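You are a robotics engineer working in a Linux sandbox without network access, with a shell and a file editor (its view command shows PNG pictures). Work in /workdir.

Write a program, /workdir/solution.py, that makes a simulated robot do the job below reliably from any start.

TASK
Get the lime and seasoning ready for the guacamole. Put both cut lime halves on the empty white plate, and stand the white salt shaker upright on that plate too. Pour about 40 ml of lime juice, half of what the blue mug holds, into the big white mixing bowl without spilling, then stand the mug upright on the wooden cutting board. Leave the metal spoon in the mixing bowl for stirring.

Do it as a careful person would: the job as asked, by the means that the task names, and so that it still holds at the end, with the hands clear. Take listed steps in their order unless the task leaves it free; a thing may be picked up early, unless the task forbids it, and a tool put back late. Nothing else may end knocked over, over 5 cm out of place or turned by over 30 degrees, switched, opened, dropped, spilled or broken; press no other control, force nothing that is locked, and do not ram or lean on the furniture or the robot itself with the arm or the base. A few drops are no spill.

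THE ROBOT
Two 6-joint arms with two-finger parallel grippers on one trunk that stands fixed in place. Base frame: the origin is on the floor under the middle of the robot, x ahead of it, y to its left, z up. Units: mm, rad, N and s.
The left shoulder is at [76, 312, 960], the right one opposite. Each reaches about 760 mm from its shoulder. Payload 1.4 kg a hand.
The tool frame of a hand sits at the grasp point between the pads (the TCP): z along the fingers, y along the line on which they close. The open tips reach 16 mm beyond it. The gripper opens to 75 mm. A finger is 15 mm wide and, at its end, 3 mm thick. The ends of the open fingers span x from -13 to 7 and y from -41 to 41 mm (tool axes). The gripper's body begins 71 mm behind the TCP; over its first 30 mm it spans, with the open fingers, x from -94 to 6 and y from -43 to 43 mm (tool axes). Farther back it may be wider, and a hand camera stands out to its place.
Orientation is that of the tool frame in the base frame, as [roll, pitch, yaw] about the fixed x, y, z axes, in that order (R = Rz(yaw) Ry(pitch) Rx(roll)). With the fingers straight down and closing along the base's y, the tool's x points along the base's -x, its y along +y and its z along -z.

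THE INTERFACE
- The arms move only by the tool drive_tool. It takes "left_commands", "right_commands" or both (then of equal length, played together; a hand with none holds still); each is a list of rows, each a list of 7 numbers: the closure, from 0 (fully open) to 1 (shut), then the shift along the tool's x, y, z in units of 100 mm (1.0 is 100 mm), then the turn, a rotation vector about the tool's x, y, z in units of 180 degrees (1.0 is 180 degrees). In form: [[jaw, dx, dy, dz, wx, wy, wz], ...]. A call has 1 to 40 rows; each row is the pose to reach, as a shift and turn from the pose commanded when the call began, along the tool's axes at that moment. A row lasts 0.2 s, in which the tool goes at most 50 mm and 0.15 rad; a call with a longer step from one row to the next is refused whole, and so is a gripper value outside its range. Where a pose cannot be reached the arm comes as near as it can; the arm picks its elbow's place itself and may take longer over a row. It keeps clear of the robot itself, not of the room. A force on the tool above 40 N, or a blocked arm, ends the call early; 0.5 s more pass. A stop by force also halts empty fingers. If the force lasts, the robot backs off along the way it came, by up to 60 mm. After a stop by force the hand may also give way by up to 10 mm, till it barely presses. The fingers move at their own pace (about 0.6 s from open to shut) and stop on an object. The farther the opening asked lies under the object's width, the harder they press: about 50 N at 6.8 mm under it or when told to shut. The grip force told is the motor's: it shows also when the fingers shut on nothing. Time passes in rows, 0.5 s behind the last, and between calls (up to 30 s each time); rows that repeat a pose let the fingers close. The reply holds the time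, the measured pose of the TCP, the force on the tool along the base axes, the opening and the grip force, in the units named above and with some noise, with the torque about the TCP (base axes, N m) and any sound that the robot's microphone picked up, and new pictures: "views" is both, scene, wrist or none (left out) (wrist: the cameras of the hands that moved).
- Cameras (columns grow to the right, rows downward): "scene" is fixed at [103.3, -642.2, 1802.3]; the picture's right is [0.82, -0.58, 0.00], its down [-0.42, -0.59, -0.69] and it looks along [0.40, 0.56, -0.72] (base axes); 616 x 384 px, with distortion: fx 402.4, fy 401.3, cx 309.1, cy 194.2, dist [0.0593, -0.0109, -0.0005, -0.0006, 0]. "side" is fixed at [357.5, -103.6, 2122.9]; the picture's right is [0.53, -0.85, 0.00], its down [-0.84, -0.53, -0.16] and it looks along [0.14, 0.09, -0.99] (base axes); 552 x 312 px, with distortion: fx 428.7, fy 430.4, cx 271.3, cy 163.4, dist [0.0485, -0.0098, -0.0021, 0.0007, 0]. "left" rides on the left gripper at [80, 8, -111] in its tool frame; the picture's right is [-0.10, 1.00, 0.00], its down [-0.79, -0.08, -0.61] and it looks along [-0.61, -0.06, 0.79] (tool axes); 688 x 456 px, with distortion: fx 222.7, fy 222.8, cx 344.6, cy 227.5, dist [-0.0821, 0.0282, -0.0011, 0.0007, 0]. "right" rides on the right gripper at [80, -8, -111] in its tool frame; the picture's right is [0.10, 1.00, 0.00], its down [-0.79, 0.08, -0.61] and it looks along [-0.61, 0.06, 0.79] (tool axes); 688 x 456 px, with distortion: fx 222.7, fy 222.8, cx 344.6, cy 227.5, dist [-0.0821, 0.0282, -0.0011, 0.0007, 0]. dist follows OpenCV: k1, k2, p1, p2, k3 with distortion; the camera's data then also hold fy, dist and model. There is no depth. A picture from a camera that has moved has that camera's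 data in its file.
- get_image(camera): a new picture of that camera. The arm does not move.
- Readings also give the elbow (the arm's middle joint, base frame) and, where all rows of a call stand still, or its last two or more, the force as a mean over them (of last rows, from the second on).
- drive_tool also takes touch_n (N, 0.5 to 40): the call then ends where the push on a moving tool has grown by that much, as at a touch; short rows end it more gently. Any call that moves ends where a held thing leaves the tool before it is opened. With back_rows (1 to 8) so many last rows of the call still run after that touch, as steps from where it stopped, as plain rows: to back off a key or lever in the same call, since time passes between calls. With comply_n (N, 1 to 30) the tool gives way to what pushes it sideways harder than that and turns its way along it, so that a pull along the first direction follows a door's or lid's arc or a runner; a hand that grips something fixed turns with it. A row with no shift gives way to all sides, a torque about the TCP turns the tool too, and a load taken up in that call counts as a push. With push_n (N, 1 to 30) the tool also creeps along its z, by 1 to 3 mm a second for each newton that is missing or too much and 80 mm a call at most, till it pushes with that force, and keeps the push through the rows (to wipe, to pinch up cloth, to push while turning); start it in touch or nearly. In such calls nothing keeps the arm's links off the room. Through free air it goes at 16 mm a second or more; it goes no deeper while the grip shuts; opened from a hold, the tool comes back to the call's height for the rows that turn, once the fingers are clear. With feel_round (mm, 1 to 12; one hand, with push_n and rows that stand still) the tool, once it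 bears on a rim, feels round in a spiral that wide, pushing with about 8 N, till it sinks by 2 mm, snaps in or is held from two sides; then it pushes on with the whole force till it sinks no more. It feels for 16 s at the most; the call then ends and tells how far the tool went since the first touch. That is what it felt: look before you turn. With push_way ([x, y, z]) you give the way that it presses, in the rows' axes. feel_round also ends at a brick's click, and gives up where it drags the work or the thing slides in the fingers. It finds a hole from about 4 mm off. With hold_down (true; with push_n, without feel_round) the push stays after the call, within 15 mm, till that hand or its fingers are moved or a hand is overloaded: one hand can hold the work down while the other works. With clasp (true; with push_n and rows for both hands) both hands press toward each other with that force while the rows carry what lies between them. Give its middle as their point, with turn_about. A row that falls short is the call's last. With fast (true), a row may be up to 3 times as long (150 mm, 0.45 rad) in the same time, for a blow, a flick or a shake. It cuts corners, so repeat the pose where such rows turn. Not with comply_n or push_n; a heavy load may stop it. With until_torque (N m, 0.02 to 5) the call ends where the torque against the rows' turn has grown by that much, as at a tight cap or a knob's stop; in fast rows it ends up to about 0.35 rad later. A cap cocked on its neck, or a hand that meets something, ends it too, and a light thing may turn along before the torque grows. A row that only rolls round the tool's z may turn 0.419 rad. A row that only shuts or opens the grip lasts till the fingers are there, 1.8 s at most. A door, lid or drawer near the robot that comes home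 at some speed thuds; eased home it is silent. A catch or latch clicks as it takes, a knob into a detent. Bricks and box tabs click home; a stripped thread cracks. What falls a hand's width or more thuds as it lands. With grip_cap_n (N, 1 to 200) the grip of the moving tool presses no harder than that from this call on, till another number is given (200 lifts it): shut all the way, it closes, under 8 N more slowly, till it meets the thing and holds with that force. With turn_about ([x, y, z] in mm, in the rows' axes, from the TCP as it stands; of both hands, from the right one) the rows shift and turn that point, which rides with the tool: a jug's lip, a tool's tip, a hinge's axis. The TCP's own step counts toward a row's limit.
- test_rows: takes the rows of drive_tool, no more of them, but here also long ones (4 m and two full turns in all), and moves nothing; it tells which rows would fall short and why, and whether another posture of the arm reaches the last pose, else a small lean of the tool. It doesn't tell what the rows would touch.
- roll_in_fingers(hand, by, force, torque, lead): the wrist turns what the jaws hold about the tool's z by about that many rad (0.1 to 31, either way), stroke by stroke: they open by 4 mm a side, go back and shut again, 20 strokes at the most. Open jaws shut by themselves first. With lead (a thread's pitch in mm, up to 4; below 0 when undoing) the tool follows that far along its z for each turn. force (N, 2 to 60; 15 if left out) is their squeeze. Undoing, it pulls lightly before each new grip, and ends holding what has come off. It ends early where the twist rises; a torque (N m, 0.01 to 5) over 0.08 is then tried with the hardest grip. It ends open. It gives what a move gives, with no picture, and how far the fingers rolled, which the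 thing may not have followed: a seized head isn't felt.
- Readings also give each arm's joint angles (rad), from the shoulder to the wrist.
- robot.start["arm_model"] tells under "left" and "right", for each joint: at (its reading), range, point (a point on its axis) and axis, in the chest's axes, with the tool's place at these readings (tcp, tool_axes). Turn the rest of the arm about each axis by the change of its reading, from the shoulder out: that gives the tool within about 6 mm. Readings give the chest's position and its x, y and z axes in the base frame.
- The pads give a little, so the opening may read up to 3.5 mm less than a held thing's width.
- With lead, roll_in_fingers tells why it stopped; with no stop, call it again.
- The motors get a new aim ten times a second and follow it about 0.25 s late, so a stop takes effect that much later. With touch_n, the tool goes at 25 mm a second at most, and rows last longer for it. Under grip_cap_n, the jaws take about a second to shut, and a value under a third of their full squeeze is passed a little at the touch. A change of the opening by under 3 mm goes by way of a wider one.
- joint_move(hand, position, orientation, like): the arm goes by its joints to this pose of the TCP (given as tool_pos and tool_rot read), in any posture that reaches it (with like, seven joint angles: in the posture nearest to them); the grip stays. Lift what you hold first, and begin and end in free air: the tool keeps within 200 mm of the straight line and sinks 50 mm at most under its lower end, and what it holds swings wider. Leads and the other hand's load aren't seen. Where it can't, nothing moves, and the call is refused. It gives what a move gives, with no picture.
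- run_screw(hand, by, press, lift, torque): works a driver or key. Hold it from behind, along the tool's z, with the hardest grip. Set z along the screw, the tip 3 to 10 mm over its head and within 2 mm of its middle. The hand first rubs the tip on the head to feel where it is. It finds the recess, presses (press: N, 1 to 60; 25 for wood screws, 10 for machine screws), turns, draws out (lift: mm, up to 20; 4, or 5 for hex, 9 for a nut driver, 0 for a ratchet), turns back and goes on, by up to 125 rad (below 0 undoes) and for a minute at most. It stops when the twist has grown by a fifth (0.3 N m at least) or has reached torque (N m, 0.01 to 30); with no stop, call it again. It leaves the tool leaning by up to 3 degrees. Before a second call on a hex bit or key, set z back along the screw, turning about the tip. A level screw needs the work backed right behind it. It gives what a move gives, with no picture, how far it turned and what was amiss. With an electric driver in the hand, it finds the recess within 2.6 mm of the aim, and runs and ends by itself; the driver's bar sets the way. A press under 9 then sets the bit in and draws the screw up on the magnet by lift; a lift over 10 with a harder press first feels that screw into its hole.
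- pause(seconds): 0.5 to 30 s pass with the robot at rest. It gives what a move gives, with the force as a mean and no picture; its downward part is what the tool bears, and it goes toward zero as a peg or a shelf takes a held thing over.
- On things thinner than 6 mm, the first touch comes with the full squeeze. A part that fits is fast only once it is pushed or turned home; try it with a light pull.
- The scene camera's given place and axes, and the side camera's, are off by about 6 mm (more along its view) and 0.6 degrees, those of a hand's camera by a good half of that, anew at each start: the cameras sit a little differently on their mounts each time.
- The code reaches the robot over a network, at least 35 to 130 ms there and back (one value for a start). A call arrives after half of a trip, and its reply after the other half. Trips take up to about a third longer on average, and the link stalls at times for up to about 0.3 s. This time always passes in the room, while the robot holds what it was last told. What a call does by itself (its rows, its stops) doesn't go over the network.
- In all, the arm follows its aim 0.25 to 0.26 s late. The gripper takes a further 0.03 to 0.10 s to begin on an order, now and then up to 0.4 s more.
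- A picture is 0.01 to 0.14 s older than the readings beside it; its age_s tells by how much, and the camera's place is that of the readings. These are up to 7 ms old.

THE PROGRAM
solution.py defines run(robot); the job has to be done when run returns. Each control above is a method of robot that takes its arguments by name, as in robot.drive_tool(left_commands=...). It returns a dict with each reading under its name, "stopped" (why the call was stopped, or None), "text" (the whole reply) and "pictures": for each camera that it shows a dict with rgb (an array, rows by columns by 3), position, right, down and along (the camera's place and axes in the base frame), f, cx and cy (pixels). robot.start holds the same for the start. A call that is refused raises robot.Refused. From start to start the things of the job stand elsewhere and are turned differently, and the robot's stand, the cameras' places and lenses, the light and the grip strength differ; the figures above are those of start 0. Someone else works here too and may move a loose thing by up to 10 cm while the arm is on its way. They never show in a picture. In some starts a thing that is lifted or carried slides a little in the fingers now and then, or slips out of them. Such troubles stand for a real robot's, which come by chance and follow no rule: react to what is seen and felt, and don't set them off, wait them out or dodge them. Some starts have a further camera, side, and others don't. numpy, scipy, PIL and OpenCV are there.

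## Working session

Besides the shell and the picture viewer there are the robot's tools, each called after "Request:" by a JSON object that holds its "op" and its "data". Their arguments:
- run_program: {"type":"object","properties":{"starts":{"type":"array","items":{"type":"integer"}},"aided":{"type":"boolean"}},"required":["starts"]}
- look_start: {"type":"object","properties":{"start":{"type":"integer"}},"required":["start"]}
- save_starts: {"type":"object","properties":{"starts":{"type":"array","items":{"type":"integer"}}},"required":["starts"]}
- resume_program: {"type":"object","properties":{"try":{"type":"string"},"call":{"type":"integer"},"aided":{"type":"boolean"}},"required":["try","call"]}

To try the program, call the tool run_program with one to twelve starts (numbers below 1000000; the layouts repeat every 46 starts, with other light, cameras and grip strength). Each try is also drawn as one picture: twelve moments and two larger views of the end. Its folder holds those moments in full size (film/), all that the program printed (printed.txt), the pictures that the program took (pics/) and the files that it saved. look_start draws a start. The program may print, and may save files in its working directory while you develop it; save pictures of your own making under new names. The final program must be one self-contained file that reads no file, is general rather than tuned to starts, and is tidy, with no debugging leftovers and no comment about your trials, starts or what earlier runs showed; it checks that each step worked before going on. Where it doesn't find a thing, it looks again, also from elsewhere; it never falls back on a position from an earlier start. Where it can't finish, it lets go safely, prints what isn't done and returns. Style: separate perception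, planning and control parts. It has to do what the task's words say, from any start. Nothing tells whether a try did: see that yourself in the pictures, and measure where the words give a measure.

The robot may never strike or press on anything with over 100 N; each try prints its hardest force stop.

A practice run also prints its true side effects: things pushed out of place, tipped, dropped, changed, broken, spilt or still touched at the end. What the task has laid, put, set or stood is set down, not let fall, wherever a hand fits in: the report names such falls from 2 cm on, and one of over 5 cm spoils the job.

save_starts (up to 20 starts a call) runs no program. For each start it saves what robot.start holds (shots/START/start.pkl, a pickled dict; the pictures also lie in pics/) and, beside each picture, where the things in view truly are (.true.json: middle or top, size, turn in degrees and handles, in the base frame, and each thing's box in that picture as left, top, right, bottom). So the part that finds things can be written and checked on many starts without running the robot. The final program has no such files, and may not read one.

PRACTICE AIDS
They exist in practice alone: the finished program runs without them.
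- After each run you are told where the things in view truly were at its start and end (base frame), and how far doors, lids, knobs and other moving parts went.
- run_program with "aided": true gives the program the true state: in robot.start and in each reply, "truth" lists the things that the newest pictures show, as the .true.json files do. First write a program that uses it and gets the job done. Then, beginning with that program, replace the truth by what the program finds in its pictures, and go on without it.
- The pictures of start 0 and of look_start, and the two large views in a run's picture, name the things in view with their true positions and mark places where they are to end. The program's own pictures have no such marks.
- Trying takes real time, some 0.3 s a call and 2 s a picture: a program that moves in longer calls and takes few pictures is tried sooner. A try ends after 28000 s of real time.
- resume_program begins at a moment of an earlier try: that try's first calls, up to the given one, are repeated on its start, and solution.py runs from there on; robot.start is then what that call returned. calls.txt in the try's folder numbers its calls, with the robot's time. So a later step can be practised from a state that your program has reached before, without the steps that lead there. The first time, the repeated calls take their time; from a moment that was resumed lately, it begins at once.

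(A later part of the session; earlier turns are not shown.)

```bash
cd /workdir; wc -l src/*.py; cat dev/build.sh; cat src/c*.py
```

```text
  351 src/a_geometry.py
  579 src/b_perception.py
  437 src/c_planning.py
  159 src/d_control.py
  376 src/e_job.py
 1902 total
#!/bin/bash
# build.sh [dev files appended]
cd /workdir; cat src/*.py "$@" > solution.py


# ======================================================================================
# PLANNING: many candidate poses are rated by reach and clearance; ways go by joint angles
# ======================================================================================

ROOMY = 45.0  # a gap that is as good as any larger one
TRAVEL_GAP = 22.0
HOVER = 65.0  # how far before a grasp or a setting down the straight way begins
HEAVY = 2.0  # the weight from which a load's sag matters
MOST_DROOP = 13.5 * DEG  # how far the hand may hang below its aim
EASY = 1.2  # the cost of a plan that isn't worth bettering by a stop on the way
SECOND_STOP = 2.0  # the cost of needing a further stop
TURNS = np.arange(-180, 180, 7.5) * DEG
PARKED = {hand: hand_pose((270, -380 * MIRROR[hand], 1150), 0.0, 35 * DEG) for hand in HANDS}
PAD = np.array([1.0, 0.0, 10.0])  # the middle of the fingertips' pads
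SPOON_NECK = np.array([-58.0, 0.0, 14.0])


@dataclass
class Grip:
    opening: float  # on the way to the thing
    release: float  # on the way from it
    force: float
    widths: tuple  # the openings that a good hold may read
    press: float = 0.0  # how far the fingertips go on down before they shut


GRIPS = {"lime": Grip(74, 62, 14, (36, 54)), "salt": Grip(72, 60, 40, (36.5, 44)),
         "mug": Grip(42, 38, 60, (0.8, 26)), "spoon": Grip(34, 26, 30, (1.2, 16), 6.0)}


class Room:
    """What an arm has to keep clear of."""

    def __init__(self, world, hand, without=()):
        names = [name for name in world.anchors if name not in without and world.holders[name] != hand]
        self.to_board = inverse(world.pose("board"))
        self.walls = [(inverse(world.pose(name)), shape_of(name).walls) for name in names if shape_of(name).walls]
        self.balls = [placed(world.pose(name), shape_of(name).knobs) for name in names
                      if shape_of(name).knobs is not None] + world.leaning_spoon

    def ground_gap(self, spheres):
        """The least gap to counter and board."""
        beyond = np.abs(carry(self.to_board, spheres[..., :3]) - UP * BOARD_THICKNESS / 2)
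        beyond -= np.r_[BOARD_HALF, BOARD_THICKNESS / 2]
        board = np.linalg.norm(np.maximum(beyond, 0), axis=-1) + np.minimum(beyond.max(-1), 0)
        return (np.minimum(board, spheres[..., 2] - COUNTER_TOP) - spheres[..., 3]).min(-1)

    def thing_gap(self, spheres):
        """The least gap to the things and to whatever stands behind the board."""
        centres, radii = spheres[..., :3].reshape(-1, 3), spheres[..., 3].ravel()
        gap = np.minimum(ROOMY + radii, BOARD_HALF[0] + 25 - carry(self.to_board, centres)[:, 0])
        for to_thing, walls in self.walls:
            local = carry(to_thing, centres)
            near = np.flatnonzero(np.linalg.norm(local, axis=1) < 150 + ROOMY + radii)
            section = np.c_[np.hypot(local[near, 0], local[near, 1]), local[near, 2]]
            for r0, z0, r1, z1, thickness in walls:
                start, run = np.array([r0, z0]), np.array([r1 - r0, z1 - z0])
                nearest = start + np.clip((section - start) @ run / (run @ run), 0, 1)[:, None] * run
                gap[near] = np.minimum(gap[near], np.linalg.norm(section - nearest, axis=1) - thickness)
        for balls in self.balls:
            low, high = (balls[:, :3] - balls[:, 3:]).min(0), (balls[:, :3] + balls[:, 3:]).max(0)
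            near = np.flatnonzero(np.linalg.norm(centres - np.clip(centres, low, high), axis=1) < ROOMY + radii)
            gap[near] = np.minimum(gap[near], (cdist(centres[near], balls[:, :3]) - balls[:, 3]).min(1))
        return (gap - radii).reshape(spheres.shape[:-1]).min(-1)

    def gap(self, spheres):
        return np.minimum(self.ground_gap(spheres), self.thing_gap(spheres))


def worry(margin, scale=5.0):
    """The cost of a small margin; endless where none is left."""
    return np.where(margin > 0, np.exp(-np.maximum(margin, 0) / scale), np.inf)


def add_cost(costs, cost_of, poses):
    """Add to the costs of those poses that aren't ruled out yet."""
    able = np.flatnonzero(np.isfinite(costs))
    if len(able):
        costs[able] += cost_of(poses[able])


def combinations(*values):
    """Arrays that together run through every combination of the values."""
    return [array.ravel() for array in np.meshgrid(*values, indexing="ij")]


def backed_off(tool, distance):
    """Tool poses drawn back along the fingers and upward: the way of open fingers."""
    return shift(distance * unit(0.6 * UP - tool[..., :3, 2])) @ tool


def lifted(tool, distance):
    """Tool poses raised and drawn back a little: the way of a load."""
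    return shift(distance * unit(3 * UP - tool[..., :3, 2])) @ tool


def straight_way(arm, start, goal):
    """Joint angles along the straight way between two tool poses."""
    twist = twist_between(start, goal)
    count = 1 + int(max(np.linalg.norm(twist[:3]) / 4, np.linalg.norm(twist[3:]) / DEG))
    return arm.solve(np.array([nudged(start, twist * k) for k in np.linspace(0, 1, count + 1)]))[0]


class Planner:
    """Plans for one arm in the room as it is known now, without some things."""

    def __init__(self, world, hand, without=()):
        self.world, self.hand, self.arm = world, hand, world.arm(hand)
        self.room = Room(world, hand, without)
        self.load = world.load_of(hand) if world.load_of(hand) not in without else None

    def heading(self, place):
        return bearing(place - ARM_BASE[self.hand])

    def cost(self, tools, opening):
        """How near tool poses are to the arm's limits and to bumping into something."""
        def bumping(angles):
            body, fingers = arm_spheres(self.hand, self.arm.frames(angles), opening)
            return 2 * worry(self.room.gap(body)) + worry(self.room.thing_gap(fingers), 4.0)

        angles, slack = self.arm.solve(tools)
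        costs = worry(slack - 0.5) + 0.1 * (angles[:, 4] - np.pi / 2) ** 2 + 0.03 * angles[:, 5] ** 2
        add_cost(costs, bumping, angles)
        return costs

    def visit_cost(self, tools, opening, costs=0.0):
        """The cost of coming to tool poses and of leaving them along the straight ways."""
        costs = costs + 0.3 * worry(self.arm.solve(lifted(tools, HOVER))[1] + 3)
        add_cost(costs, lambda tools: self.cost(tools, opening), tools)
        for distance in (12, 25, 45, HOVER):
            add_cost(costs, lambda tools: 0.15 * self.cost(backed_off(tools, distance), opening), tools)
        return costs

    def droop_cost(self, tools, name, in_hand):
        """The cost of how far the hand hangs below its aim with this thing in it."""
        if shape_of(name).weight < HEAVY:
            return np.zeros(len(tools))
        angles = self.arm.solve(tools)[0]
        give = arm_give(self.hand, angles, carry(in_hand, [shape_of(name).centre])[0])
        aims = self.arm.read_pose(angles + 0.9 * shape_of(name).weight * give)
        droop = np.arccos(np.clip((np.sum(aims[:, :3, :3] * tools[:, :3, :3], (1, 2)) - 1) / 2, -1, 1))
        return np.exp(np.minimum(droop - MOST_DROOP, 5 * DEG) / (1.2 * DEG))

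    def setting(self, name, in_hand, poses, costs):
        """The best of these poses for setting down a thing so held, and its cost."""
        def load_cost(tools):
            spheres = [placed(lifted(tools, height) @ in_hand, shape_of(name).spheres) for height in (0, 15, 30)]
            return worry(self.room.thing_gap(np.concatenate(spheres, 1)) + 2, 8.0)

        tools = poses @ inverse(in_hand)
        costs = self.visit_cost(tools, GRIPS[kind_of(name)].release, costs)
        add_cost(costs, load_cost, tools)
        add_cost(costs, lambda tools: self.droop_cost(tools, name, in_hand), tools)
        return poses[costs.argmin()], costs.min()

    def raised(self, angles, height):
        """A posture with the tool so much higher, drawn toward the robot as far as that needs."""
        tool = self.arm.frames(angles)[3]
        inward = -level(self.heading(tool[:3, 3]))
        across = np.cross(inward, UP)
        options = [nudged(tool, np.r_[height * UP + back * inward, -across * rise * DEG])
                   for back, rise in itertools.product((0, 20, 45, 80, 130), (0, 10, 20))]
        found, slack = self.arm.solve(np.array(options))
        return found[np.argmax(np.minimum(slack, 3))]

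    def detours(self, start, goal):
        heights = (0, 30, 60, 100, 150, 200)
        outs, ins = ([end] + [self.raised(end, height) for height in heights[1:]] for end in (start, goal))
        for i, j in sorted(itertools.product(range(len(heights)), repeat=2), key=lambda ij: sum(ij) + max(ij)):
            yield [start, outs[i], ins[j], goal]
        parked = self.arm.solve(PARKED[self.hand])[0]
        for i, j in itertools.product((1, 3, 5), repeat=2):
            yield [start, outs[i], np.r_[outs[i][0], parked[1:]], np.r_[ins[j][0], parked[1:]], ins[j], goal]

    def route(self, goal):
        """Joint angles from where the arm is to a tool pose, clear of everything and no higher than needed."""
        start, (goal, slack) = self.world.angles(self.hand), self.arm.solve(goal)
        if slack < -6:
            raise Trouble("the place is out of reach")
        room, best, best_lack = copy.copy(self.room), None, np.inf
        room.balls = room.balls + [self.world.spheres(other) + [0, 0, 0, 15] for other in HANDS if other != self.hand]
        for stops in self.detours(start, goal):
            path = np.vstack([np.linspace(a, b, 2 + int(np.abs(b - a).max() / 0.02)) for a, b in zip(stops, stops[1:])])
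            frames = self.arm.frames(path)
            parts = list(arm_spheres(self.hand, frames, self.world.opening[self.hand]))
            if self.load:
                poses = frames[3] @ self.world.in_hand(self.load)
                parts.append(placed(poses, shape_of(self.load).spheres))
                if self.load == "mug" and tilt_of(poses).max() > max(25 * DEG, tilt_of(poses[[0, -1]]).max() + DEG):
                    continue
            way = np.r_[0, np.cumsum(np.linalg.norm(np.diff(frames[3][:, :3, 3], axis=0), axis=1))]
            gaps = np.array([room.gap(spheres) for spheres in parts])
            wanted = np.minimum(np.minimum(gaps[:, :1] + 0.2 * way, gaps[:, -1:] + 0.2 * (way[-1] - way)), TRAVEL_GAP)
            lack = (wanted - gaps).max()
            if lack < best_lack:
                best, best_lack = path, lack
            if lack < 2:
                break
        if best_lack > TRAVEL_GAP / 2:
            raise Trouble("there is no free way")
        return best


# ---- goals: goal(planner, name, in_hand) tells the best pose for a thing so held, and its cost


def on_plate(world, name):
    if name not in world.anchors or "plate" not in world.anchors or world.holders[name]:
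        return False
    return np.linalg.norm((world.place(name) - world.place("plate"))[:2]) < (42 if name == "salt" else 68)


def all_turns(places, costs):
    """Upright poses at these places, turned every way, with the places' costs."""
    return (shift(places)[:, None] @ spin(2, TURNS)).reshape(-1, 4, 4), np.repeat(costs, len(TURNS))


def onto_plate(planner, name, in_hand):
    """The lime halves go to the edge of the plate's floor and leave room for the salt."""
    world = planner.world
    middle = world.place("plate") + PLATE_FLOOR * UP
    inner = middle + np.vstack([[0, 0, 0], ring(15, 0, 0, 8)[:, :3], ring(28, 0, 0, 16)[:, :3]])
    if name == "salt":
        return planner.setting(name, in_hand, *all_turns(inner, np.zeros(len(inner))))
    outer = middle + np.vstack([ring(43, 0, 0, 20), ring(33, 0, 0, 16)])[:, :3]
    room = cdist(outer, inner)
    for other in LIMES:
        if other != name and on_plate(world, other):
            room = np.minimum(room, cdist([world.place(other)], inner))
    costs = 1.5 * worry(room.max(1) - FOOTPRINT["lime"] - FOOTPRINT["salt"], 9.0) - (outer - middle)[:, 0] / 1000
    return planner.setting(name, in_hand, *all_turns(outer, costs + 0.05))


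def board_spots(world, name, step):
    """Places on the board that are well away from its edges and from the other things."""
    size, spots = FOOTPRINT[kind_of(name)], grid(world.place("board"), BOARD_HALF, step) + BOARD_TOP * UP
    spots = spots[world.on_board(spots, size + 20)]
    for other in world.anchors:
        if other not in (name, "board", "plate"):
            outline = carry(world.pose(other), np.vstack([solid.corners for solid in shape_of(other).solids]))
            spots = spots[cdist(spots[:, :2], outline[:, :2]).min(1) > size + 15]
            spots = spots[np.linalg.norm((spots - world.place(other))[:, :2], axis=1) > FOOTPRINT[kind_of(other)]]
    return spots


def onto_board(planner, name, in_hand):
    """Somewhere in easy reach on the board, clear of the ways that the spoon has to take."""
    world = planner.world
    spots = board_spots(world, name, 30)
    costs = np.linalg.norm((spots - ARM_BASE[planner.hand])[:, :2], axis=1) / 1000
    if name != "spoon" and "spoon" in world.anchors:
        base = min(ARM_BASE.values(), key=lambda base: np.linalg.norm(base - world.place("spoon")))
        ways = np.vstack([np.linspace(base, world.place(end), 30) for end in ("spoon", "bowl")])
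        costs += 1.5 * np.exp(-(cdist(spots[:, :2], ways[:, :2]).min(1) / 110) ** 2)
    pose, cost = None, np.inf
    for some in np.array_split(np.argsort(costs), 1 + len(spots) // 35):
        if len(some) and np.isinf(cost):
            pose, cost = planner.setting(name, in_hand, *all_turns(spots[some], costs[some]))
    return pose, cost


def into_bowl(planner, name, in_hand):
    """The hand rolls over, so that the spoon's head comes to the bowl's floor with its handle over the rim."""
    floor = planner.world.place("bowl") + BOWL_FLOOR * UP
    heading, pitch, roll, along = combinations(planner.heading(floor) + np.arange(-45, 46, 15) * DEG,
                                               np.arange(30, 94, 7) * DEG, np.arange(-135, 136, 9) * DEG, (-40, -25, -10, 5))
    poses = hand_pose([0, 0, 0], heading, pitch) @ spin(2, roll) @ in_hand
    slope = np.arcsin(-poses[:, 2, 0])
    poses[:, :3, 3] = floor + along[:, None] * level(bearing(poses[:, :3, 0]))
    spheres = placed(poses, SPOON_SPHERES)
    poses[:, 2, 3] += floor[2] - (spheres[..., 2] - spheres[..., 3]).min(1)

    def leaning(poses):
        gap = planner.room.thing_gap(placed(poses, SPOON_SPHERES[SPOON_SPHERES[:, 0] < -60]))
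        return worry(gap, 3.0) + gap / 50

    costs = np.where(np.abs(slope - 46 * DEG) < 14 * DEG, ((slope - 46 * DEG) / (25 * DEG)) ** 2, np.inf)
    add_cost(costs, leaning, poses)
    costs = planner.visit_cost(poses @ inverse(in_hand), GRIPS[name].release, costs)
    return poses[costs.argmin()], costs.min()


@dataclass
class Pour:
    """Ways of tilting the mug sideways about its lip; each field may hold many."""
    lip: np.ndarray  # the place over which the lip stays, as high as the mug's lowest point
    way: np.ndarray  # the bearing toward which the mug tilts
    side: np.ndarray  # 1 or -1: the lip is a quarter turn left or right of the handle

    def __getitem__(self, index):
        return Pour(self.lip[index], self.way[index], self.side[index])

    def pose(self, tilt):
        return (shift(self.lip + MUG_HEIGHT * np.cos(tilt) * UP) @ spin(2, self.way) @ spin(1, tilt)
                @ shift([-MUG_WALL, 0, -MUG_HEIGHT]) @ spin(2, -self.side * np.pi / 2))


def over_bowl(planner, name, in_hand):
    """The mug pours near the bowl's middle, above its rim and toward the scene camera; this tells a Pour."""
    rim = planner.world.place("bowl") + BOWL_HEIGHT * UP
    offsets = np.vstack([[0, 0, 0], ring(25, 0, 0, 6)[:, :3], ring(50, 0, 0, 12)[:, :3]])
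    index, height, way, side = combinations(np.arange(len(offsets)), (14, 26), np.arange(30, 170, 10) * DEG, (-1, 1))
    pours = Pour(rim + offsets[index] + height[:, None] * UP, planner.heading(rim) - side * way, side)
    costs = (np.linalg.norm(offsets[index] + 12 * level(pours.way), axis=1) / 60) ** 4 + height / 150
    costs += 0.2 * (1 - np.cos(pours.way - bearing(planner.world.scene_eye - rim)))
    for tilt in np.array([80, 66, 48]) * DEG:
        tools = pours.pose(tilt) @ inverse(in_hand)
        add_cost(costs, lambda tools: (planner.cost(tools, 14) + planner.droop_cost(tools, name, in_hand)) / 2, tools)
        add_cost(costs, lambda pours: worry(planner.room.gap(placed(pours.pose(tilt), SHAPES[name].spheres))), pours)
    return pours[costs.argmin()], costs.min()


# ---- grasps


@dataclass
class Move:
    """A grasp and the goal that it is chosen for."""
    cost: float
    hand: str = None
    tool: np.ndarray = None
    goal: object = None


def pinch(point, depth, heading, pitch, cost=0.0):
    """Holds on a point of the spoon, with the fingertips so far below it."""
    askew = np.array([0, -8, 8, -16, 16]) * DEG
    place = point + (6 * np.cos(pitch) + 5 * np.sin(pitch) - depth) * UP
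    return hand_pose(place, heading + askew, pitch) @ shift(-PAD), cost + (askew / (20 * DEG)) ** 2


def holds_on(name):
    """Lists of tool poses in a thing's frame, with their costs; those of one list hold it much alike."""
    kind = kind_of(name)
    if kind == "lime":
        return [(hand_pose(22 * UP, TURNS, pitch * DEG), 0.0) for pitch in (20, 28, 35, 41, 46, 50, 53)]
    if kind == "salt":
        return [(hand_pose(height * UP, TURNS, pitch * DEG) @ shift([3, 0, -depth]), cost)
                for height, depth, cost in ((68, 0, 0.0), (79, 4, 0.1), (84, 10, 0.5))
                for pitch in (40, 50, 58, 65, 71, 76, 80, 83)]
    if kind == "spoon":
        return [pinch(np.array([x, 0, z]), z - 2, end, pitch * DEG, cost) for end in (0, np.pi)
                for x, z, cost in ((-108, 7, 0.0), (-122, 5, 0.2)) for pitch in (18, 28, 37, 44)]
    return [(hand_pose([[61, 0, 55]], np.pi, pitch * DEG), 0.0) for pitch in (40, 48, 55, 62, 68, 74)]


def holds_for_a_stop(name):
    """Holds that will do for turning a thing or for bringing it nearer."""
    if name == "spoon":
        return [pinch(SPOON_NECK, 3, end, pitch * DEG) for end in (0, np.pi) for pitch in (5, 15, 25, 33, 40, 46, 51)]
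    if name == "salt":
        return holds_on(name) + [(hand_pose(83 * UP, TURNS, pitch * DEG) @ shift([3, 0, -depth]), depth / 15)
                                 for depth in (15, 19) for pitch in (80, 83, 85)]
    if name == "mug":
        return holds_on(name) + [
            (hand_pose((MUG_HEIGHT - 11) * UP + side * MUG_WALL * level(part + np.pi / 2), part, pitch * DEG)
             @ shift([2, 0, -2]), 0.0)
            for side in (-1, 1) for pitch in (10, 25, 40, 55) for part in np.array_split(TURNS, 16)]
    return holds_on(name)


def plan_grasp(world, name, goal, holds):
    """The move that is best for taking the thing and for the goal after that."""
    pose, best = world.pose(name), Move(np.inf)
    options = []
    for hand in HANDS:
        taker, carrier = Planner(world, hand), Planner(world, hand, [name])
        for tools, extra in holds:
            costs = taker.visit_cost(pose @ tools, GRIPS[kind_of(name)].opening, extra)
            tool = tools[costs.argmin()]
            options.append((costs.min() + carrier.droop_cost([pose] @ tool, name, inverse(tool))[0], carrier, tool))
    for cost, carrier, tool in sorted(options, key=lambda option: option[0]):
        if cost < best.cost:
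            cost += goal(carrier, name, inverse(tool))[1]
            best = min(best, Move(cost, carrier.hand, pose @ tool, goal), key=lambda move: move.cost)
    return best


def stop_on_the_way(world, name, goal):
    """A goal: a pose on the board from which the thing is easily brought to this goal."""
    spots = np.vstack([world.place(name), board_spots(world, name, 45)])
    apart = np.linalg.norm((spots - world.place(name))[:, :2], axis=1)
    spots = spots[np.argsort(apart)[:12 if name == "mug" else 40]]
    poses, costs = all_turns(spots, np.full(len(spots), np.inf))
    for hand in HANDS:
        planner = Planner(world, hand, [name])
        options = [(np.min(extra) + goal(planner, name, inverse(tools[0]))[1], tools[0])
                   for tools, extra in holds_on(name)]
        for rest, tool in sorted(options, key=lambda option: option[0])[:4]:
            costs = np.minimum(costs, planner.visit_cost(poses @ tool, GRIPS[kind_of(name)].opening, rest))
    if shape_of(name).round:
        costs = np.repeat(costs.reshape(len(spots), -1).min(1), len(TURNS))
    else:
        easy = np.argsort(costs)[:200]
        turns = np.abs(wrap(bearing(poses[:, None, :3, 0]) - bearing(poses[easy, :3, 0])))
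        gone = cdist(poses[:, :2, 3], poses[easy, :2, 3])
        costs = np.minimum(costs, np.min(costs[easy] + SECOND_STOP + turns / (40 * DEG) + gone / 200, 1))
    if name == "spoon":
        costs[~world.on_board(carry(poses, [[SPOON_END, 0, 0]])[:, 0], 10)] = np.inf
        poses = np.vstack([poses @ spin(0, lean * DEG) for lean in (0, -20, 20)])
        costs = np.r_[costs, costs + 0.2, costs + 0.2]
    return lambda planner, name, in_hand: planner.setting(name, in_hand, poses, costs)


def plan_move(world, name, goal):
    """The move to the goal or, where that is hard, to a stop from which it is easier."""
    move = plan_grasp(world, name, goal, holds_on(name))
    if move.cost > EASY:
        detour = plan_grasp(world, name, stop_on_the_way(world, name, goal), holds_for_a_stop(name))
        if detour.cost + 0.4 < move.cost:
            return detour
    if not move.hand:
        raise Trouble(f"the {name} is out of reach")
    return move


def plan_look(world, point, slant, nearest):
    """A free hand and a tool pose from which its camera looks down on a point at about this slant."""
    best = Move(np.inf)
    for hand in (hand for hand in HANDS if not world.load_of(hand)):
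        planner = Planner(world, hand)
        heading, pitch, roll, aside, distance = combinations(
            planner.heading(point) + np.arange(-40, 41, 20) * DEG, np.arange(5, 90, 8) * DEG,
            np.array([-100, -55, 0, 55, 100]) * DEG, np.array([16, 22, 28]) * DEG, nearest + np.array([0, 35, 80, 140]))
        tools = hand_pose([0, 0, 0], heading, pitch) @ spin(2, roll)
        cameras = tools @ world.mounts[hand] @ spin(0, aside)
        tools[:, :3, 3] = point - distance[:, None] * cameras[:, :3, 2] - cameras[:, :3, 3]
        costs = ((np.arccos(-cameras[:, 2, 2]) - slant) / (20 * DEG)) ** 2 + distance / 400 + 0.15 * roll**2
        add_cost(costs, lambda tools: worry(tools[:, 2, 3] - BOARD_TOP - 50), tools)
        add_cost(costs, lambda tools: planner.cost(tools, FULL_OPENING), tools)
        add_cost(costs, lambda tools: planner.cost(shift(-18 * UP) @ tools, FULL_OPENING), tools)
        best = min(best, Move(costs.min(), hand, tools[costs.argmin()]), key=lambda move: move.cost)
    if not best.hand:
        raise Trouble("no hand can look there")
    return best
```

```bash
cd /workdir; cat src/d*.py src/e*.py
```

```text
# ======================================================================================
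# CONTROL: ways become rows for the robot; what the soft joints fall short is made up for
# ======================================================================================

FRICTION = np.array([0.2, 0.45, 0.45, 0.25, 0.28, 0.12]) * DEG
PITCH_JOINTS = np.array([False, True, True, True, False, False])
MOST_BIAS = np.array([1.0, 1.5, 1.5, 2.5, 2.0, 2.0]) * DEG


class Body:
    """Moves the arms and the fingers, and keeps the world's readings fresh.

    A joint's aim leads its angle by the sag under the load, by the rub of its friction,
    and by a bias: what these two leave unexplained.
    """

    def __init__(self, robot, world):
        self.robot, self.world = robot, world
        self.note(robot.start)
        self.aim = dict(world.read)
        self.rub = {hand: np.zeros(6) for hand in HANDS}
        self.closure = dict.fromkeys(HANDS, 0.0)
        self.weight = dict.fromkeys(HANDS, 0.0)
        self.cameras = [name for name in ("scene", "side") if name in robot.start["pictures"]]
        world.scene_eye = np.array(robot.start["pictures"]["scene"]["position"], float)
        for hand in HANDS:
            world.mounts[hand] = inverse(world.read[hand]) @ camera_pose(robot.start["pictures"][hand])

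    def note(self, reply):
        for hand in HANDS:
            pose = shift(reply[hand + "_tool_pos"])
            pose[:3, :3] = Rotation.from_euler("xyz", reply[hand + "_tool_rot"]).as_matrix()
            self.world.note_arm(hand, pose, reply[hand + "_width"])

    def picture(self, camera):
        view = View(camera, self.robot.get_image(camera=camera)["pictures"][camera])
        if camera in HANDS:
            self.world.note_arm(camera, view.given @ inverse(self.world.mounts[camera]), self.world.opening[camera])
        return view

    def wait(self, seconds):
        self.note(self.robot.pause(seconds=seconds))

    def holds(self, hand):
        """Whether the shut fingers have something of the load's width between them."""
        load = self.world.load_of(hand)
        return bool(load) and self.world.opening[hand] > GRIPS[kind_of(load)].widths[0]

    def guess_aim(self, hand):
        """Work the aim out from the readings, after a call that didn't get to its end."""
        angles = self.world.angles(hand)
        sag = self.weight[hand] * self.give(hand, angles)
        self.rub[hand] = -np.clip(sag, -FRICTION, FRICTION)
        self.aim[hand] = self.world.arm(hand).read_pose(angles + sag + self.rub[hand])

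    def correct_aim(self, hand):
        """An empty hand in free air trails its aim by friction alone; any more is an error in the aim."""
        angles = self.world.angles(hand)
        lead = self.world.arm(hand).true_angles(self.aim[hand]) - angles
        if np.any(np.abs(lead) > FRICTION + DEG):
            self.aim[hand] = self.world.arm(hand).read_pose(angles + self.rub[hand])

    def send(self, hand, poses, **options):
        """Drive through poses, as the robot reads them, one for each row."""
        while len(poses):
            steps = inverse(self.aim[hand]) @ poses[:40]
            turns = Rotation.from_matrix(steps[:, :3, :3]).as_rotvec()
            rows = np.c_[np.full(len(steps), self.closure[hand]), steps[:, :3, 3] / 100, turns / np.pi]
            try:
                reply = self.robot.drive_tool(**{hand + "_commands": rows.tolist()}, **options)
            except self.robot.Refused as refusal:
                raise Trouble(f"the robot refused a move: {refusal}") from refusal
            self.note(reply)
            short = re.search(r"out of reach.*?row (\d+)", reply["text"])
            if reply["stopped"] or short:
                self.guess_aim(hand)
            else:
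                self.aim[hand] = self.aim[hand] @ steps[-1]
            if reply["stopped"]:
                raise Trouble(f"the {hand} arm was stopped: {reply['stopped']}")
            poses = poses[int(short[1]) if short else 40:]
            if self.world.load_of(hand) and not self.holds(hand):
                raise Trouble(f"the {self.world.load_of(hand)} slipped out")

    def rows_along(self, hand, poses, pace):
        """Poses along these, so many mm apart, that ease in and out."""
        poses = np.concatenate([[self.aim[hand]], poses])
        twists = np.array([twist_between(a, b) for a, b in zip(poses, poses[1:])])
        sizes = np.maximum(np.linalg.norm(twists[:, :3], axis=1), 300 * np.linalg.norm(twists[:, 3:], axis=1)) + 1e-6
        way = np.r_[0, np.cumsum(sizes)]
        count = int(way[-1] / pace) + 2
        speeds = np.minimum(np.minimum(np.arange(count) + 1, count - np.arange(count)), 2)
        stations = np.cumsum(speeds) / speeds.sum() * way[-1]
        index = np.clip(np.searchsorted(way, stations) - 1, 0, len(twists) - 1)
        rows = [nudged(poses[i], twists[i] * (station - way[i]) / sizes[i]) for i, station in zip(index, stations)]
        return rows + rows[-1:]

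    def give(self, hand, angles):
        """How far the joints give way for each newton that the load weighs."""
        load = self.world.load_of(hand)
        return arm_give(hand, angles, carry(self.world.in_hand(load), [shape_of(load).centre])[0] if load else PAD)

    def bias(self, hand):
        angles = self.world.angles(hand)
        lead = self.world.arm(hand).true_angles(self.aim[hand]) - angles
        return lead - self.weight[hand] * self.give(hand, angles) - self.rub[hand]

    def weigh(self, hand):
        """Correct the weight of a freely hanging load by how far the wrist sags."""
        give, weight = self.give(hand, self.world.angles(hand))[3], self.weight[hand]
        change = self.bias(hand)[3] * give / (give**2 + 0.01**2)
        self.weight[hand] = np.clip(weight + change, 0.75 * weight, 1.3 * weight)

    def follow(self, hand, path, pace, keep_bias=False):
        """Drive along a way of true joint angles.

        Under a heavy load the aim comes back at the end, so that friction bears a part of the weight:
        the robot takes too wide a gap between aim and pose for a blocked arm.
        """
        bias = np.clip(self.bias(hand), -MOST_BIAS, MOST_BIAS) * keep_bias
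        sags, rubs = self.weight[hand] * self.give(hand, path), [self.rub[hand]]
        for step, sag in zip(np.diff(path, axis=0), sags):
            limit = FRICTION + 0.1 * np.abs(sag)
            rubs.append(np.clip(rubs[-1] + 5 * step, -limit, limit))
        aims = self.world.arm(hand).read_pose(path + sags + rubs + bias)
        rows, self.rub[hand] = self.rows_along(hand, aims[1:], pace), rubs[-1]
        if self.weight[hand] > HEAVY:
            self.rub[hand] = np.where(PITCH_JOINTS & (sags[-1] < -FRICTION), 0.6 * limit, rubs[-1])
            rows += [rows[-1], self.world.arm(hand).read_pose(path[-1] + sags[-1] + self.rub[hand] + bias)]
        self.send(hand, np.array(rows))

    def slide(self, hand, goal, pace, keep_bias=False):
        """Go straight to a tool pose."""
        self.follow(hand, straight_way(self.world.arm(hand), self.world.tool(hand), goal), pace, keep_bias)

    def settle(self, hand, goal, tolerance, tries=3):
        """Go on toward a tool pose till the readings are within so many mm of it."""
        for _ in range(tries):
            miss = twist_between(self.world.tool(hand), goal)
            if np.linalg.norm(miss[:3]) + 40 * np.linalg.norm(miss[3:]) < tolerance + 0.4:
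                break
            self.slide(hand, goal, 8, keep_bias=True)

    def unload(self, hand):
        """Let what the load stands on take its weight."""
        self.weight[hand] = 0.0
        self.follow(hand, np.array([self.world.angles(hand)] * 2), 8)

    def open(self, hand, opening):
        self.closure[hand] = 1 - opening / FULL_OPENING
        self.send(hand, np.array([self.aim[hand]] * 2))

    def squeeze(self, hand, force):
        """Shut the fingers with this force; tell their opening."""
        self.closure[hand] = 1.0
        self.send(hand, np.array([self.aim[hand]] * 3), grip_cap_n=force)
        return self.world.opening[hand]


# ======================================================================================
# THE JOB: each step is done, checked, and tried anew where the check fails
# ======================================================================================

SURE = 0.04  # the least sureness at which pictures confirm a thing
TRIES = 5
JUICE_TO_KEEP, JUICE_SLACK = 40.0, 8.0
# The mug's tilt at which it is still safe to carry, at which it is about to pour, and at which half is left.
CARRY_TILT, READY_TILT, HALF_TILT = 48 * DEG, 61 * DEG, 75.4 * DEG
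ML_FOR_A_RAD = 4.3 / DEG


class Job:
    def __init__(self, robot):
        self.world = World()
        self.body = Body(robot, self.world)
        self.views = []
        self.last_seen = {}
        self.pour_tilt, self.poured, self.spoon_laid = HALF_TILT, False, False

    # ---- seeing

    def look(self, *cameras, at=()):
        """Take pictures. Search anew for the things looked at, and for others that have moved.

        Tell whether the pictures confirm all the things that were looked at.
        """
        world = self.world
        for name in world.anchors:
            if name in at or world.holders[name]:
                world.unsettle(name)
        self.views = [self.body.picture(camera) for camera in cameras]
        sureness = world.absorb_all(self.views)
        doubted = [name for name, sure in sureness.items() if not world.holders[name]
                   and sure < (SURE if name in at else -0.15 if "scene" in cameras else -1)]
        if doubted:
            self.views += [self.body.picture(camera) for camera in self.body.cameras if camera not in cameras]
            for name in doubted:
                world.look_for(name, self.views, world.place(name), 130)
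            sureness = world.absorb_all(self.views)
        return all(sureness[name] > SURE for name in at)

    def inspect(self, point, slant, nearest, at=()):
        """Look down on a point with a hand's camera, from no nearer than so many mm."""
        move = plan_look(self.world, point, slant, nearest)
        self.make_room(move.hand)
        self.travel(move.hand, move.tool)
        return self.look(move.hand, at=at)

    def survey(self):
        """Find the things that aren't known, from the parked hands and then from above the board."""
        world = self.world
        self.views = [self.body.picture(camera) for camera in (*self.body.cameras, *HANDS)]
        for view in self.views[-2:]:
            if world.opening[view.name] > 70:
                world.calibrate_mount(view)
        missing = world.survey(self.views)
        for across in (0, -200, 200, -400):
            if missing and "board" in world.anchors:
                fixed = self.views[:len(self.body.cameras)]
                self.inspect(carry(world.pose("board"), [[0, across, BOARD_THICKNESS]])[0], 40 * DEG, 280)
                self.views = fixed + self.views
                missing = world.survey(self.views)

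    def lose(self, name):
        self.last_seen[name] = self.world.place(name)
        self.world.forget(name)

    def need(self, *names):
        """Find those of the things that aren't known: where they were last seen, and else anywhere."""
        world = self.world
        if all(name in world.anchors for name in names):
            return
        self.make_room(None)
        self.look(*self.body.cameras, *HANDS)
        for name in names:
            if name not in world.anchors and name in self.last_seen:
                world.look_for(name, self.views, self.last_seen[name], 220)
        if any(name not in world.anchors for name in names):
            self.survey()
        for name in names:
            if name not in world.anchors:
                raise Trouble(f"the {name} can't be found")

    # ---- moving

    def rise(self):
        """Bring the hands up from wherever they hang, and park them."""
        for hand in HANDS:
            tool = self.world.tool(hand)
            if tool[2, 3] < BOARD_TOP + 60:
                options = hand_pose([tool[0, 3] - 10, tool[1, 3], BOARD_TOP + 60], 0.0, np.arange(10, 60, 5) * DEG)
                slack = self.world.arm(hand).solve(options)[1]
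                self.body.slide(hand, options[np.argmax(np.minimum(slack, 5))], 35)
            self.body.slide(hand, PARKED[hand], 35)

    def travel(self, hand, tool):
        if not self.world.load_of(hand):
            self.body.correct_aim(hand)
        self.body.follow(hand, Planner(self.world, hand).route(tool), 22 if self.world.load_of(hand) else 34)
        self.body.settle(hand, tool, 8.0, 2)

    def slide(self, hand, tool, pace, tolerance):
        self.body.slide(hand, tool, pace, keep_bias=True)
        self.body.settle(hand, tool, tolerance)

    def park(self, hand):
        if np.linalg.norm(self.world.tool(hand)[:3, 3] - PARKED[hand][:3, 3]) > 40:
            self.travel(hand, PARKED[hand])

    def make_room(self, hand):
        for other in HANDS:
            if other != hand and not self.world.load_of(other):
                self.park(other)

    # ---- taking and setting down

    def approach(self, name, hand, tool):
        """Bring the open fingers round a thing, looking twice on the way; tell whether it has stayed for that."""
        world, planned = self.world, self.world.pose(name)
        self.make_room(hand)
        self.body.open(hand, GRIPS[kind_of(name)].opening)
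        self.travel(hand, backed_off(tool, HOVER))
        for cameras, distance, tolerance in (((hand, "scene"), 25, 3.0), ((hand,), 0, 1.5)):
            if not self.look(*cameras, at=[name]):
                self.lose(name)
                raise Trouble(f"the {name} isn't where it was")
            moved = twist_between(planned, world.pose(name)) * ([1, 1, 1, 0, 0, not shape_of(name).round])
            aim = nudged(planned, moved) @ inverse(planned) @ tool
            miss = twist_between(tool, aim)
            if np.linalg.norm(miss[:3]) > 14 or np.linalg.norm(miss[3:]) > 15 * DEG:
                self.body.slide(hand, backed_off(tool, HOVER), 14)
                return False
            self.slide(hand, backed_off(aim, distance), 12, tolerance)
        return True

    def take(self, name, hand):
        world, body, grip = self.world, self.body, GRIPS[kind_of(name)]
        if grip.press:
            body.slide(hand, shift(-grip.press * UP) @ world.tool(hand), 4, keep_bias=True)
        width = body.squeeze(hand, grip.force)
        if not grip.widths[0] < width < grip.widths[1]:
            raise Trouble(f"the fingers shut to {width:.0f} mm on the {name}")
        tool = world.tool(hand)
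        world.put_in_hand(name, hand, inverse(tool) @ world.pose(name))
        body.weight[hand] = shape_of(name).weight
        body.slide(hand, lifted(tool, HOVER), 14)
        body.weigh(hand)
        body.settle(hand, lifted(tool, HOVER), 8.0, 1)
        self.look(hand)

    def aim_at(self, name, goal):
        """What the goal tells for the held thing as it is held now."""
        world = self.world
        aim, cost = goal(Planner(world, world.holders[name]), name, world.in_hand(name))
        if not np.isfinite(cost):
            raise Trouble(f"there is no place for the {name} in reach")
        return aim

    def lower(self, name, goal, *support):
        """Bring a held thing to its goal, looking twice on the way; tell its pose there."""
        world, hand = self.world, self.world.holders[name]
        for count in range(4):
            pose = self.aim_at(name, goal)
            hover = lifted(pose @ inverse(world.in_hand(name)), HOVER)
            if count and np.linalg.norm(twist_between(world.tool(hand), hover) * [1, 1, 1, 150, 150, 150]) < 35:
                break
            self.travel(hand, hover)
            if not self.look(hand, "scene", at=support):
                raise Trouble(f"the {support[0]} isn't under the {name}")
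        self.slide(hand, lifted(pose @ inverse(world.in_hand(name)), 20), 12, 3.0)
        self.look(hand)
        tool = pose @ inverse(world.in_hand(name))
        self.body.slide(hand, shift(-2 * UP) @ tool, 6, keep_bias=True)
        self.body.settle(hand, tool, 3.0, 2)
        self.body.unload(hand)
        return pose

    def set_down(self, name, goal, *support):
        hand = self.world.holders[name]
        self.world.put(name, self.lower(name, goal, *support), 4.0)
        self.withdraw(hand, GRIPS[kind_of(name)].release)
        if not self.look(hand, at=[name]):
            self.lose(name)
            raise Trouble(f"the {name} isn't where it was set down")

    def withdraw(self, hand, opening):
        self.body.weight[hand] = 0.0
        self.body.open(hand, opening)
        self.body.slide(hand, backed_off(self.world.tool(hand), HOVER), 14)

    def fetch(self, name, goal):
        """Take a thing in a way that suits the goal, setting it down on the way where that helps."""
        if self.world.holders[name]:
            self.set_down(name, onto_board)
        for _ in range(6):
            move = plan_move(self.world, name, goal)
            if self.approach(name, move.hand, move.tool):
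                self.take(name, move.hand)
                if move.goal is goal:
                    return
                self.set_down(name, move.goal)
        raise Trouble(f"no good hold on the {name} was found")

    # ---- the steps

    def get_ready(self):
        self.rise()
        self.survey()
        self.need("board")

    def put_on_plate(self, name):
        self.need("plate", name)
        if not on_plate(self.world, name):
            self.fetch(name, onto_plate)
            self.set_down(name, onto_plate, "plate")

    def tilt_mug(self, pour, tilt, pace, tolerance):
        world, hand = self.world, self.world.holders["mug"]
        self.slide(hand, pour.pose(tilt) @ inverse(world.in_hand("mug")), pace, tolerance)

    def pour_out(self, pour):
        """Tilt the mug as far as leaves the juice to keep, and back."""
        world, body, hand = self.world, self.body, self.world.holders["mug"]
        try:
            self.tilt_mug(pour, self.pour_tilt - 2 * DEG, 2.5, 10.0)
            self.look(hand, *body.cameras)
            for _ in range(4):
                short = self.pour_tilt - tilt_of(world.pose("mug"))
                if short > 0.25 * DEG:
                    lip = shift(carry(pour.pose(self.pour_tilt), [MUG_HEIGHT * UP])[0]) @ spin(2, pour.way)
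                    body.slide(hand, lip @ spin(1, short) @ inverse(lip) @ world.tool(hand), 2.5, keep_bias=True)
            body.wait(1.0)
        finally:
            self.tilt_mug(pour, READY_TILT, 10, 10.0)

    def juice_left(self):
        """The ml that the scene camera shows in the tilted mug, or NaN where it shows no clear level."""
        self.look(self.world.holders["mug"], *self.body.cameras)
        amount, fit = self.world.juice(self.views[1])
        return amount if fit > 0.7 else np.nan

    def pour(self):
        world = self.world
        self.need("bowl", "mug")
        self.fetch("mug", over_bowl)
        hand = world.holders["mug"]
        for _ in range(3):
            pour, bowl = self.aim_at("mug", over_bowl), world.place("bowl")
            self.travel(hand, pour.pose(CARRY_TILT) @ inverse(world.in_hand("mug")))
            if self.look(hand, "scene", at=["bowl"]) and np.linalg.norm(world.place("bowl") - bowl) < 10:
                break
        else:
            raise Trouble("the bowl isn't under the mug")
        self.tilt_mug(pour, READY_TILT, 8, 3.0)
        level_is_clear = abs(self.juice_left() - 2 * JUICE_TO_KEEP) < JUICE_SLACK
        self.pour_out(pour)
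        self.poured = True
        excess = self.juice_left() - JUICE_TO_KEEP
        if level_is_clear and excess > JUICE_SLACK:
            self.pour_tilt += (excess - JUICE_SLACK / 2) / ML_FOR_A_RAD
            self.pour_out(pour)
        self.tilt_mug(pour, CARRY_TILT, 10, 10.0)

    def stand_mug(self):
        self.need("mug")
        if not self.world.holders["mug"] and not self.mug_stands():
            self.fetch("mug", onto_board)
        if self.world.holders["mug"]:
            self.set_down("mug", onto_board)

    def lay_spoon(self):
        world = self.world
        self.need("bowl")
        if self.spoon_near_bowl() and self.sees_spoon_in_bowl():
            return
        self.need("spoon")
        world.leaning_spoon = []
        if not world.holders["spoon"]:
            self.inspect(carry(world.pose("spoon"), [SPOON_NECK])[0], 30 * DEG, 170, at=["spoon"])
        self.fetch("spoon", into_bowl)
        hand = world.holders["spoon"]
        pose = self.lower("spoon", into_bowl, "bowl")
        self.lose("spoon")
        self.withdraw(hand, GRIPS["spoon"].release)
        world.leaning_spoon = [placed(pose, SPOON_SPHERES + [0, 0, 0, 8])]
        if not self.sees_spoon_in_bowl():
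            raise Trouble("the spoon doesn't show in the bowl")

    def spoon_near_bowl(self):
        """Whether the spoon is missing and was last seen over the bowl."""
        if "spoon" in self.world.anchors or "spoon" not in self.last_seen:
            return False
        return np.linalg.norm((self.last_seen["spoon"] - self.world.place("bowl"))[:2]) < BOWL_RADIUS + 30

    def sees_spoon_in_bowl(self):
        for slant in (20 * DEG, 55 * DEG):
            self.inspect(self.world.place("bowl") + BOWL_HEIGHT / 2 * UP, slant, 270, at=["bowl"])
            self.spoon_laid = self.world.spoon_in_bowl(self.views[0]) > 0.16
            if self.spoon_laid:
                break
        return self.spoon_laid

    # ---- what is done

    def mug_stands(self):
        world = self.world
        return "mug" in world.anchors and not world.holders["mug"] and world.on_board(world.place("mug"), 35)

    def steps(self):
        """The steps in their order: what each is for, whether that holds now, and how it is done."""
        world = self.world
        limes = sorted(LIMES, key=lambda name: world.place(name)[0] if name in world.anchors else np.inf)
        return [*((f"the {name} on the plate", on_plate(world, name), partial(self.put_on_plate, name))
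                  for name in (*limes, "salt")),
                ("half of the juice in the bowl", self.poured, self.pour),
                ("the mug on the board", self.poured and self.mug_stands(), self.stand_mug),
                ("the spoon in the bowl", self.spoon_laid, self.lay_spoon)]

    def review(self):
        """Clear the hands away, and see whether all is still in its place."""
        self.make_room(None)
        self.look(*self.body.cameras, *HANDS)

    # ---- coping

    def recover(self):
        """Get the hands out of whatever went wrong, and look how things stand."""
        world, body = self.world, self.body
        for hand in HANDS:
            if world.load_of(hand) and not body.holds(hand):
                self.lose(world.load_of(hand))
            if not world.load_of(hand) and (body.closure[hand] == 1 or world.tool(hand)[2, 3] < BOARD_TOP + 100):
                self.withdraw(hand, min(world.opening[hand] + 25, FULL_OPENING))
        self.look(*body.cameras)

    def attempt(self, step):
        for count in range(TRIES):
            try:
                if count:
                    self.recover()
                return step()
            except Trouble as trouble:
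                print("Trouble:", trouble)
        raise Trouble("too many tries have failed")

    def put_away(self):
        for hand in HANDS:
            if self.world.load_of(hand):
                self.set_down(self.world.load_of(hand), onto_board)
        self.make_room(None)

    def work(self):
        self.attempt(self.get_ready)
        for _ in range(16):
            if all(holds for _, holds, _ in self.steps()):
                self.attempt(self.review)
            left = [step for _, holds, step in self.steps() if not holds]
            if not left:
                return
            self.attempt(left[0])
        raise Trouble("things don't stay in their places")


def run(robot):
    job = Job(robot)
    try:
        job.work()
        print("All is done.")
    except Trouble as trouble:
        print("Giving up:", trouble)
        with contextlib.suppress(Trouble):
            job.attempt(job.put_away)
        print("Not done:", "; ".join(purpose for purpose, holds, _ in job.steps() if not holds))
```

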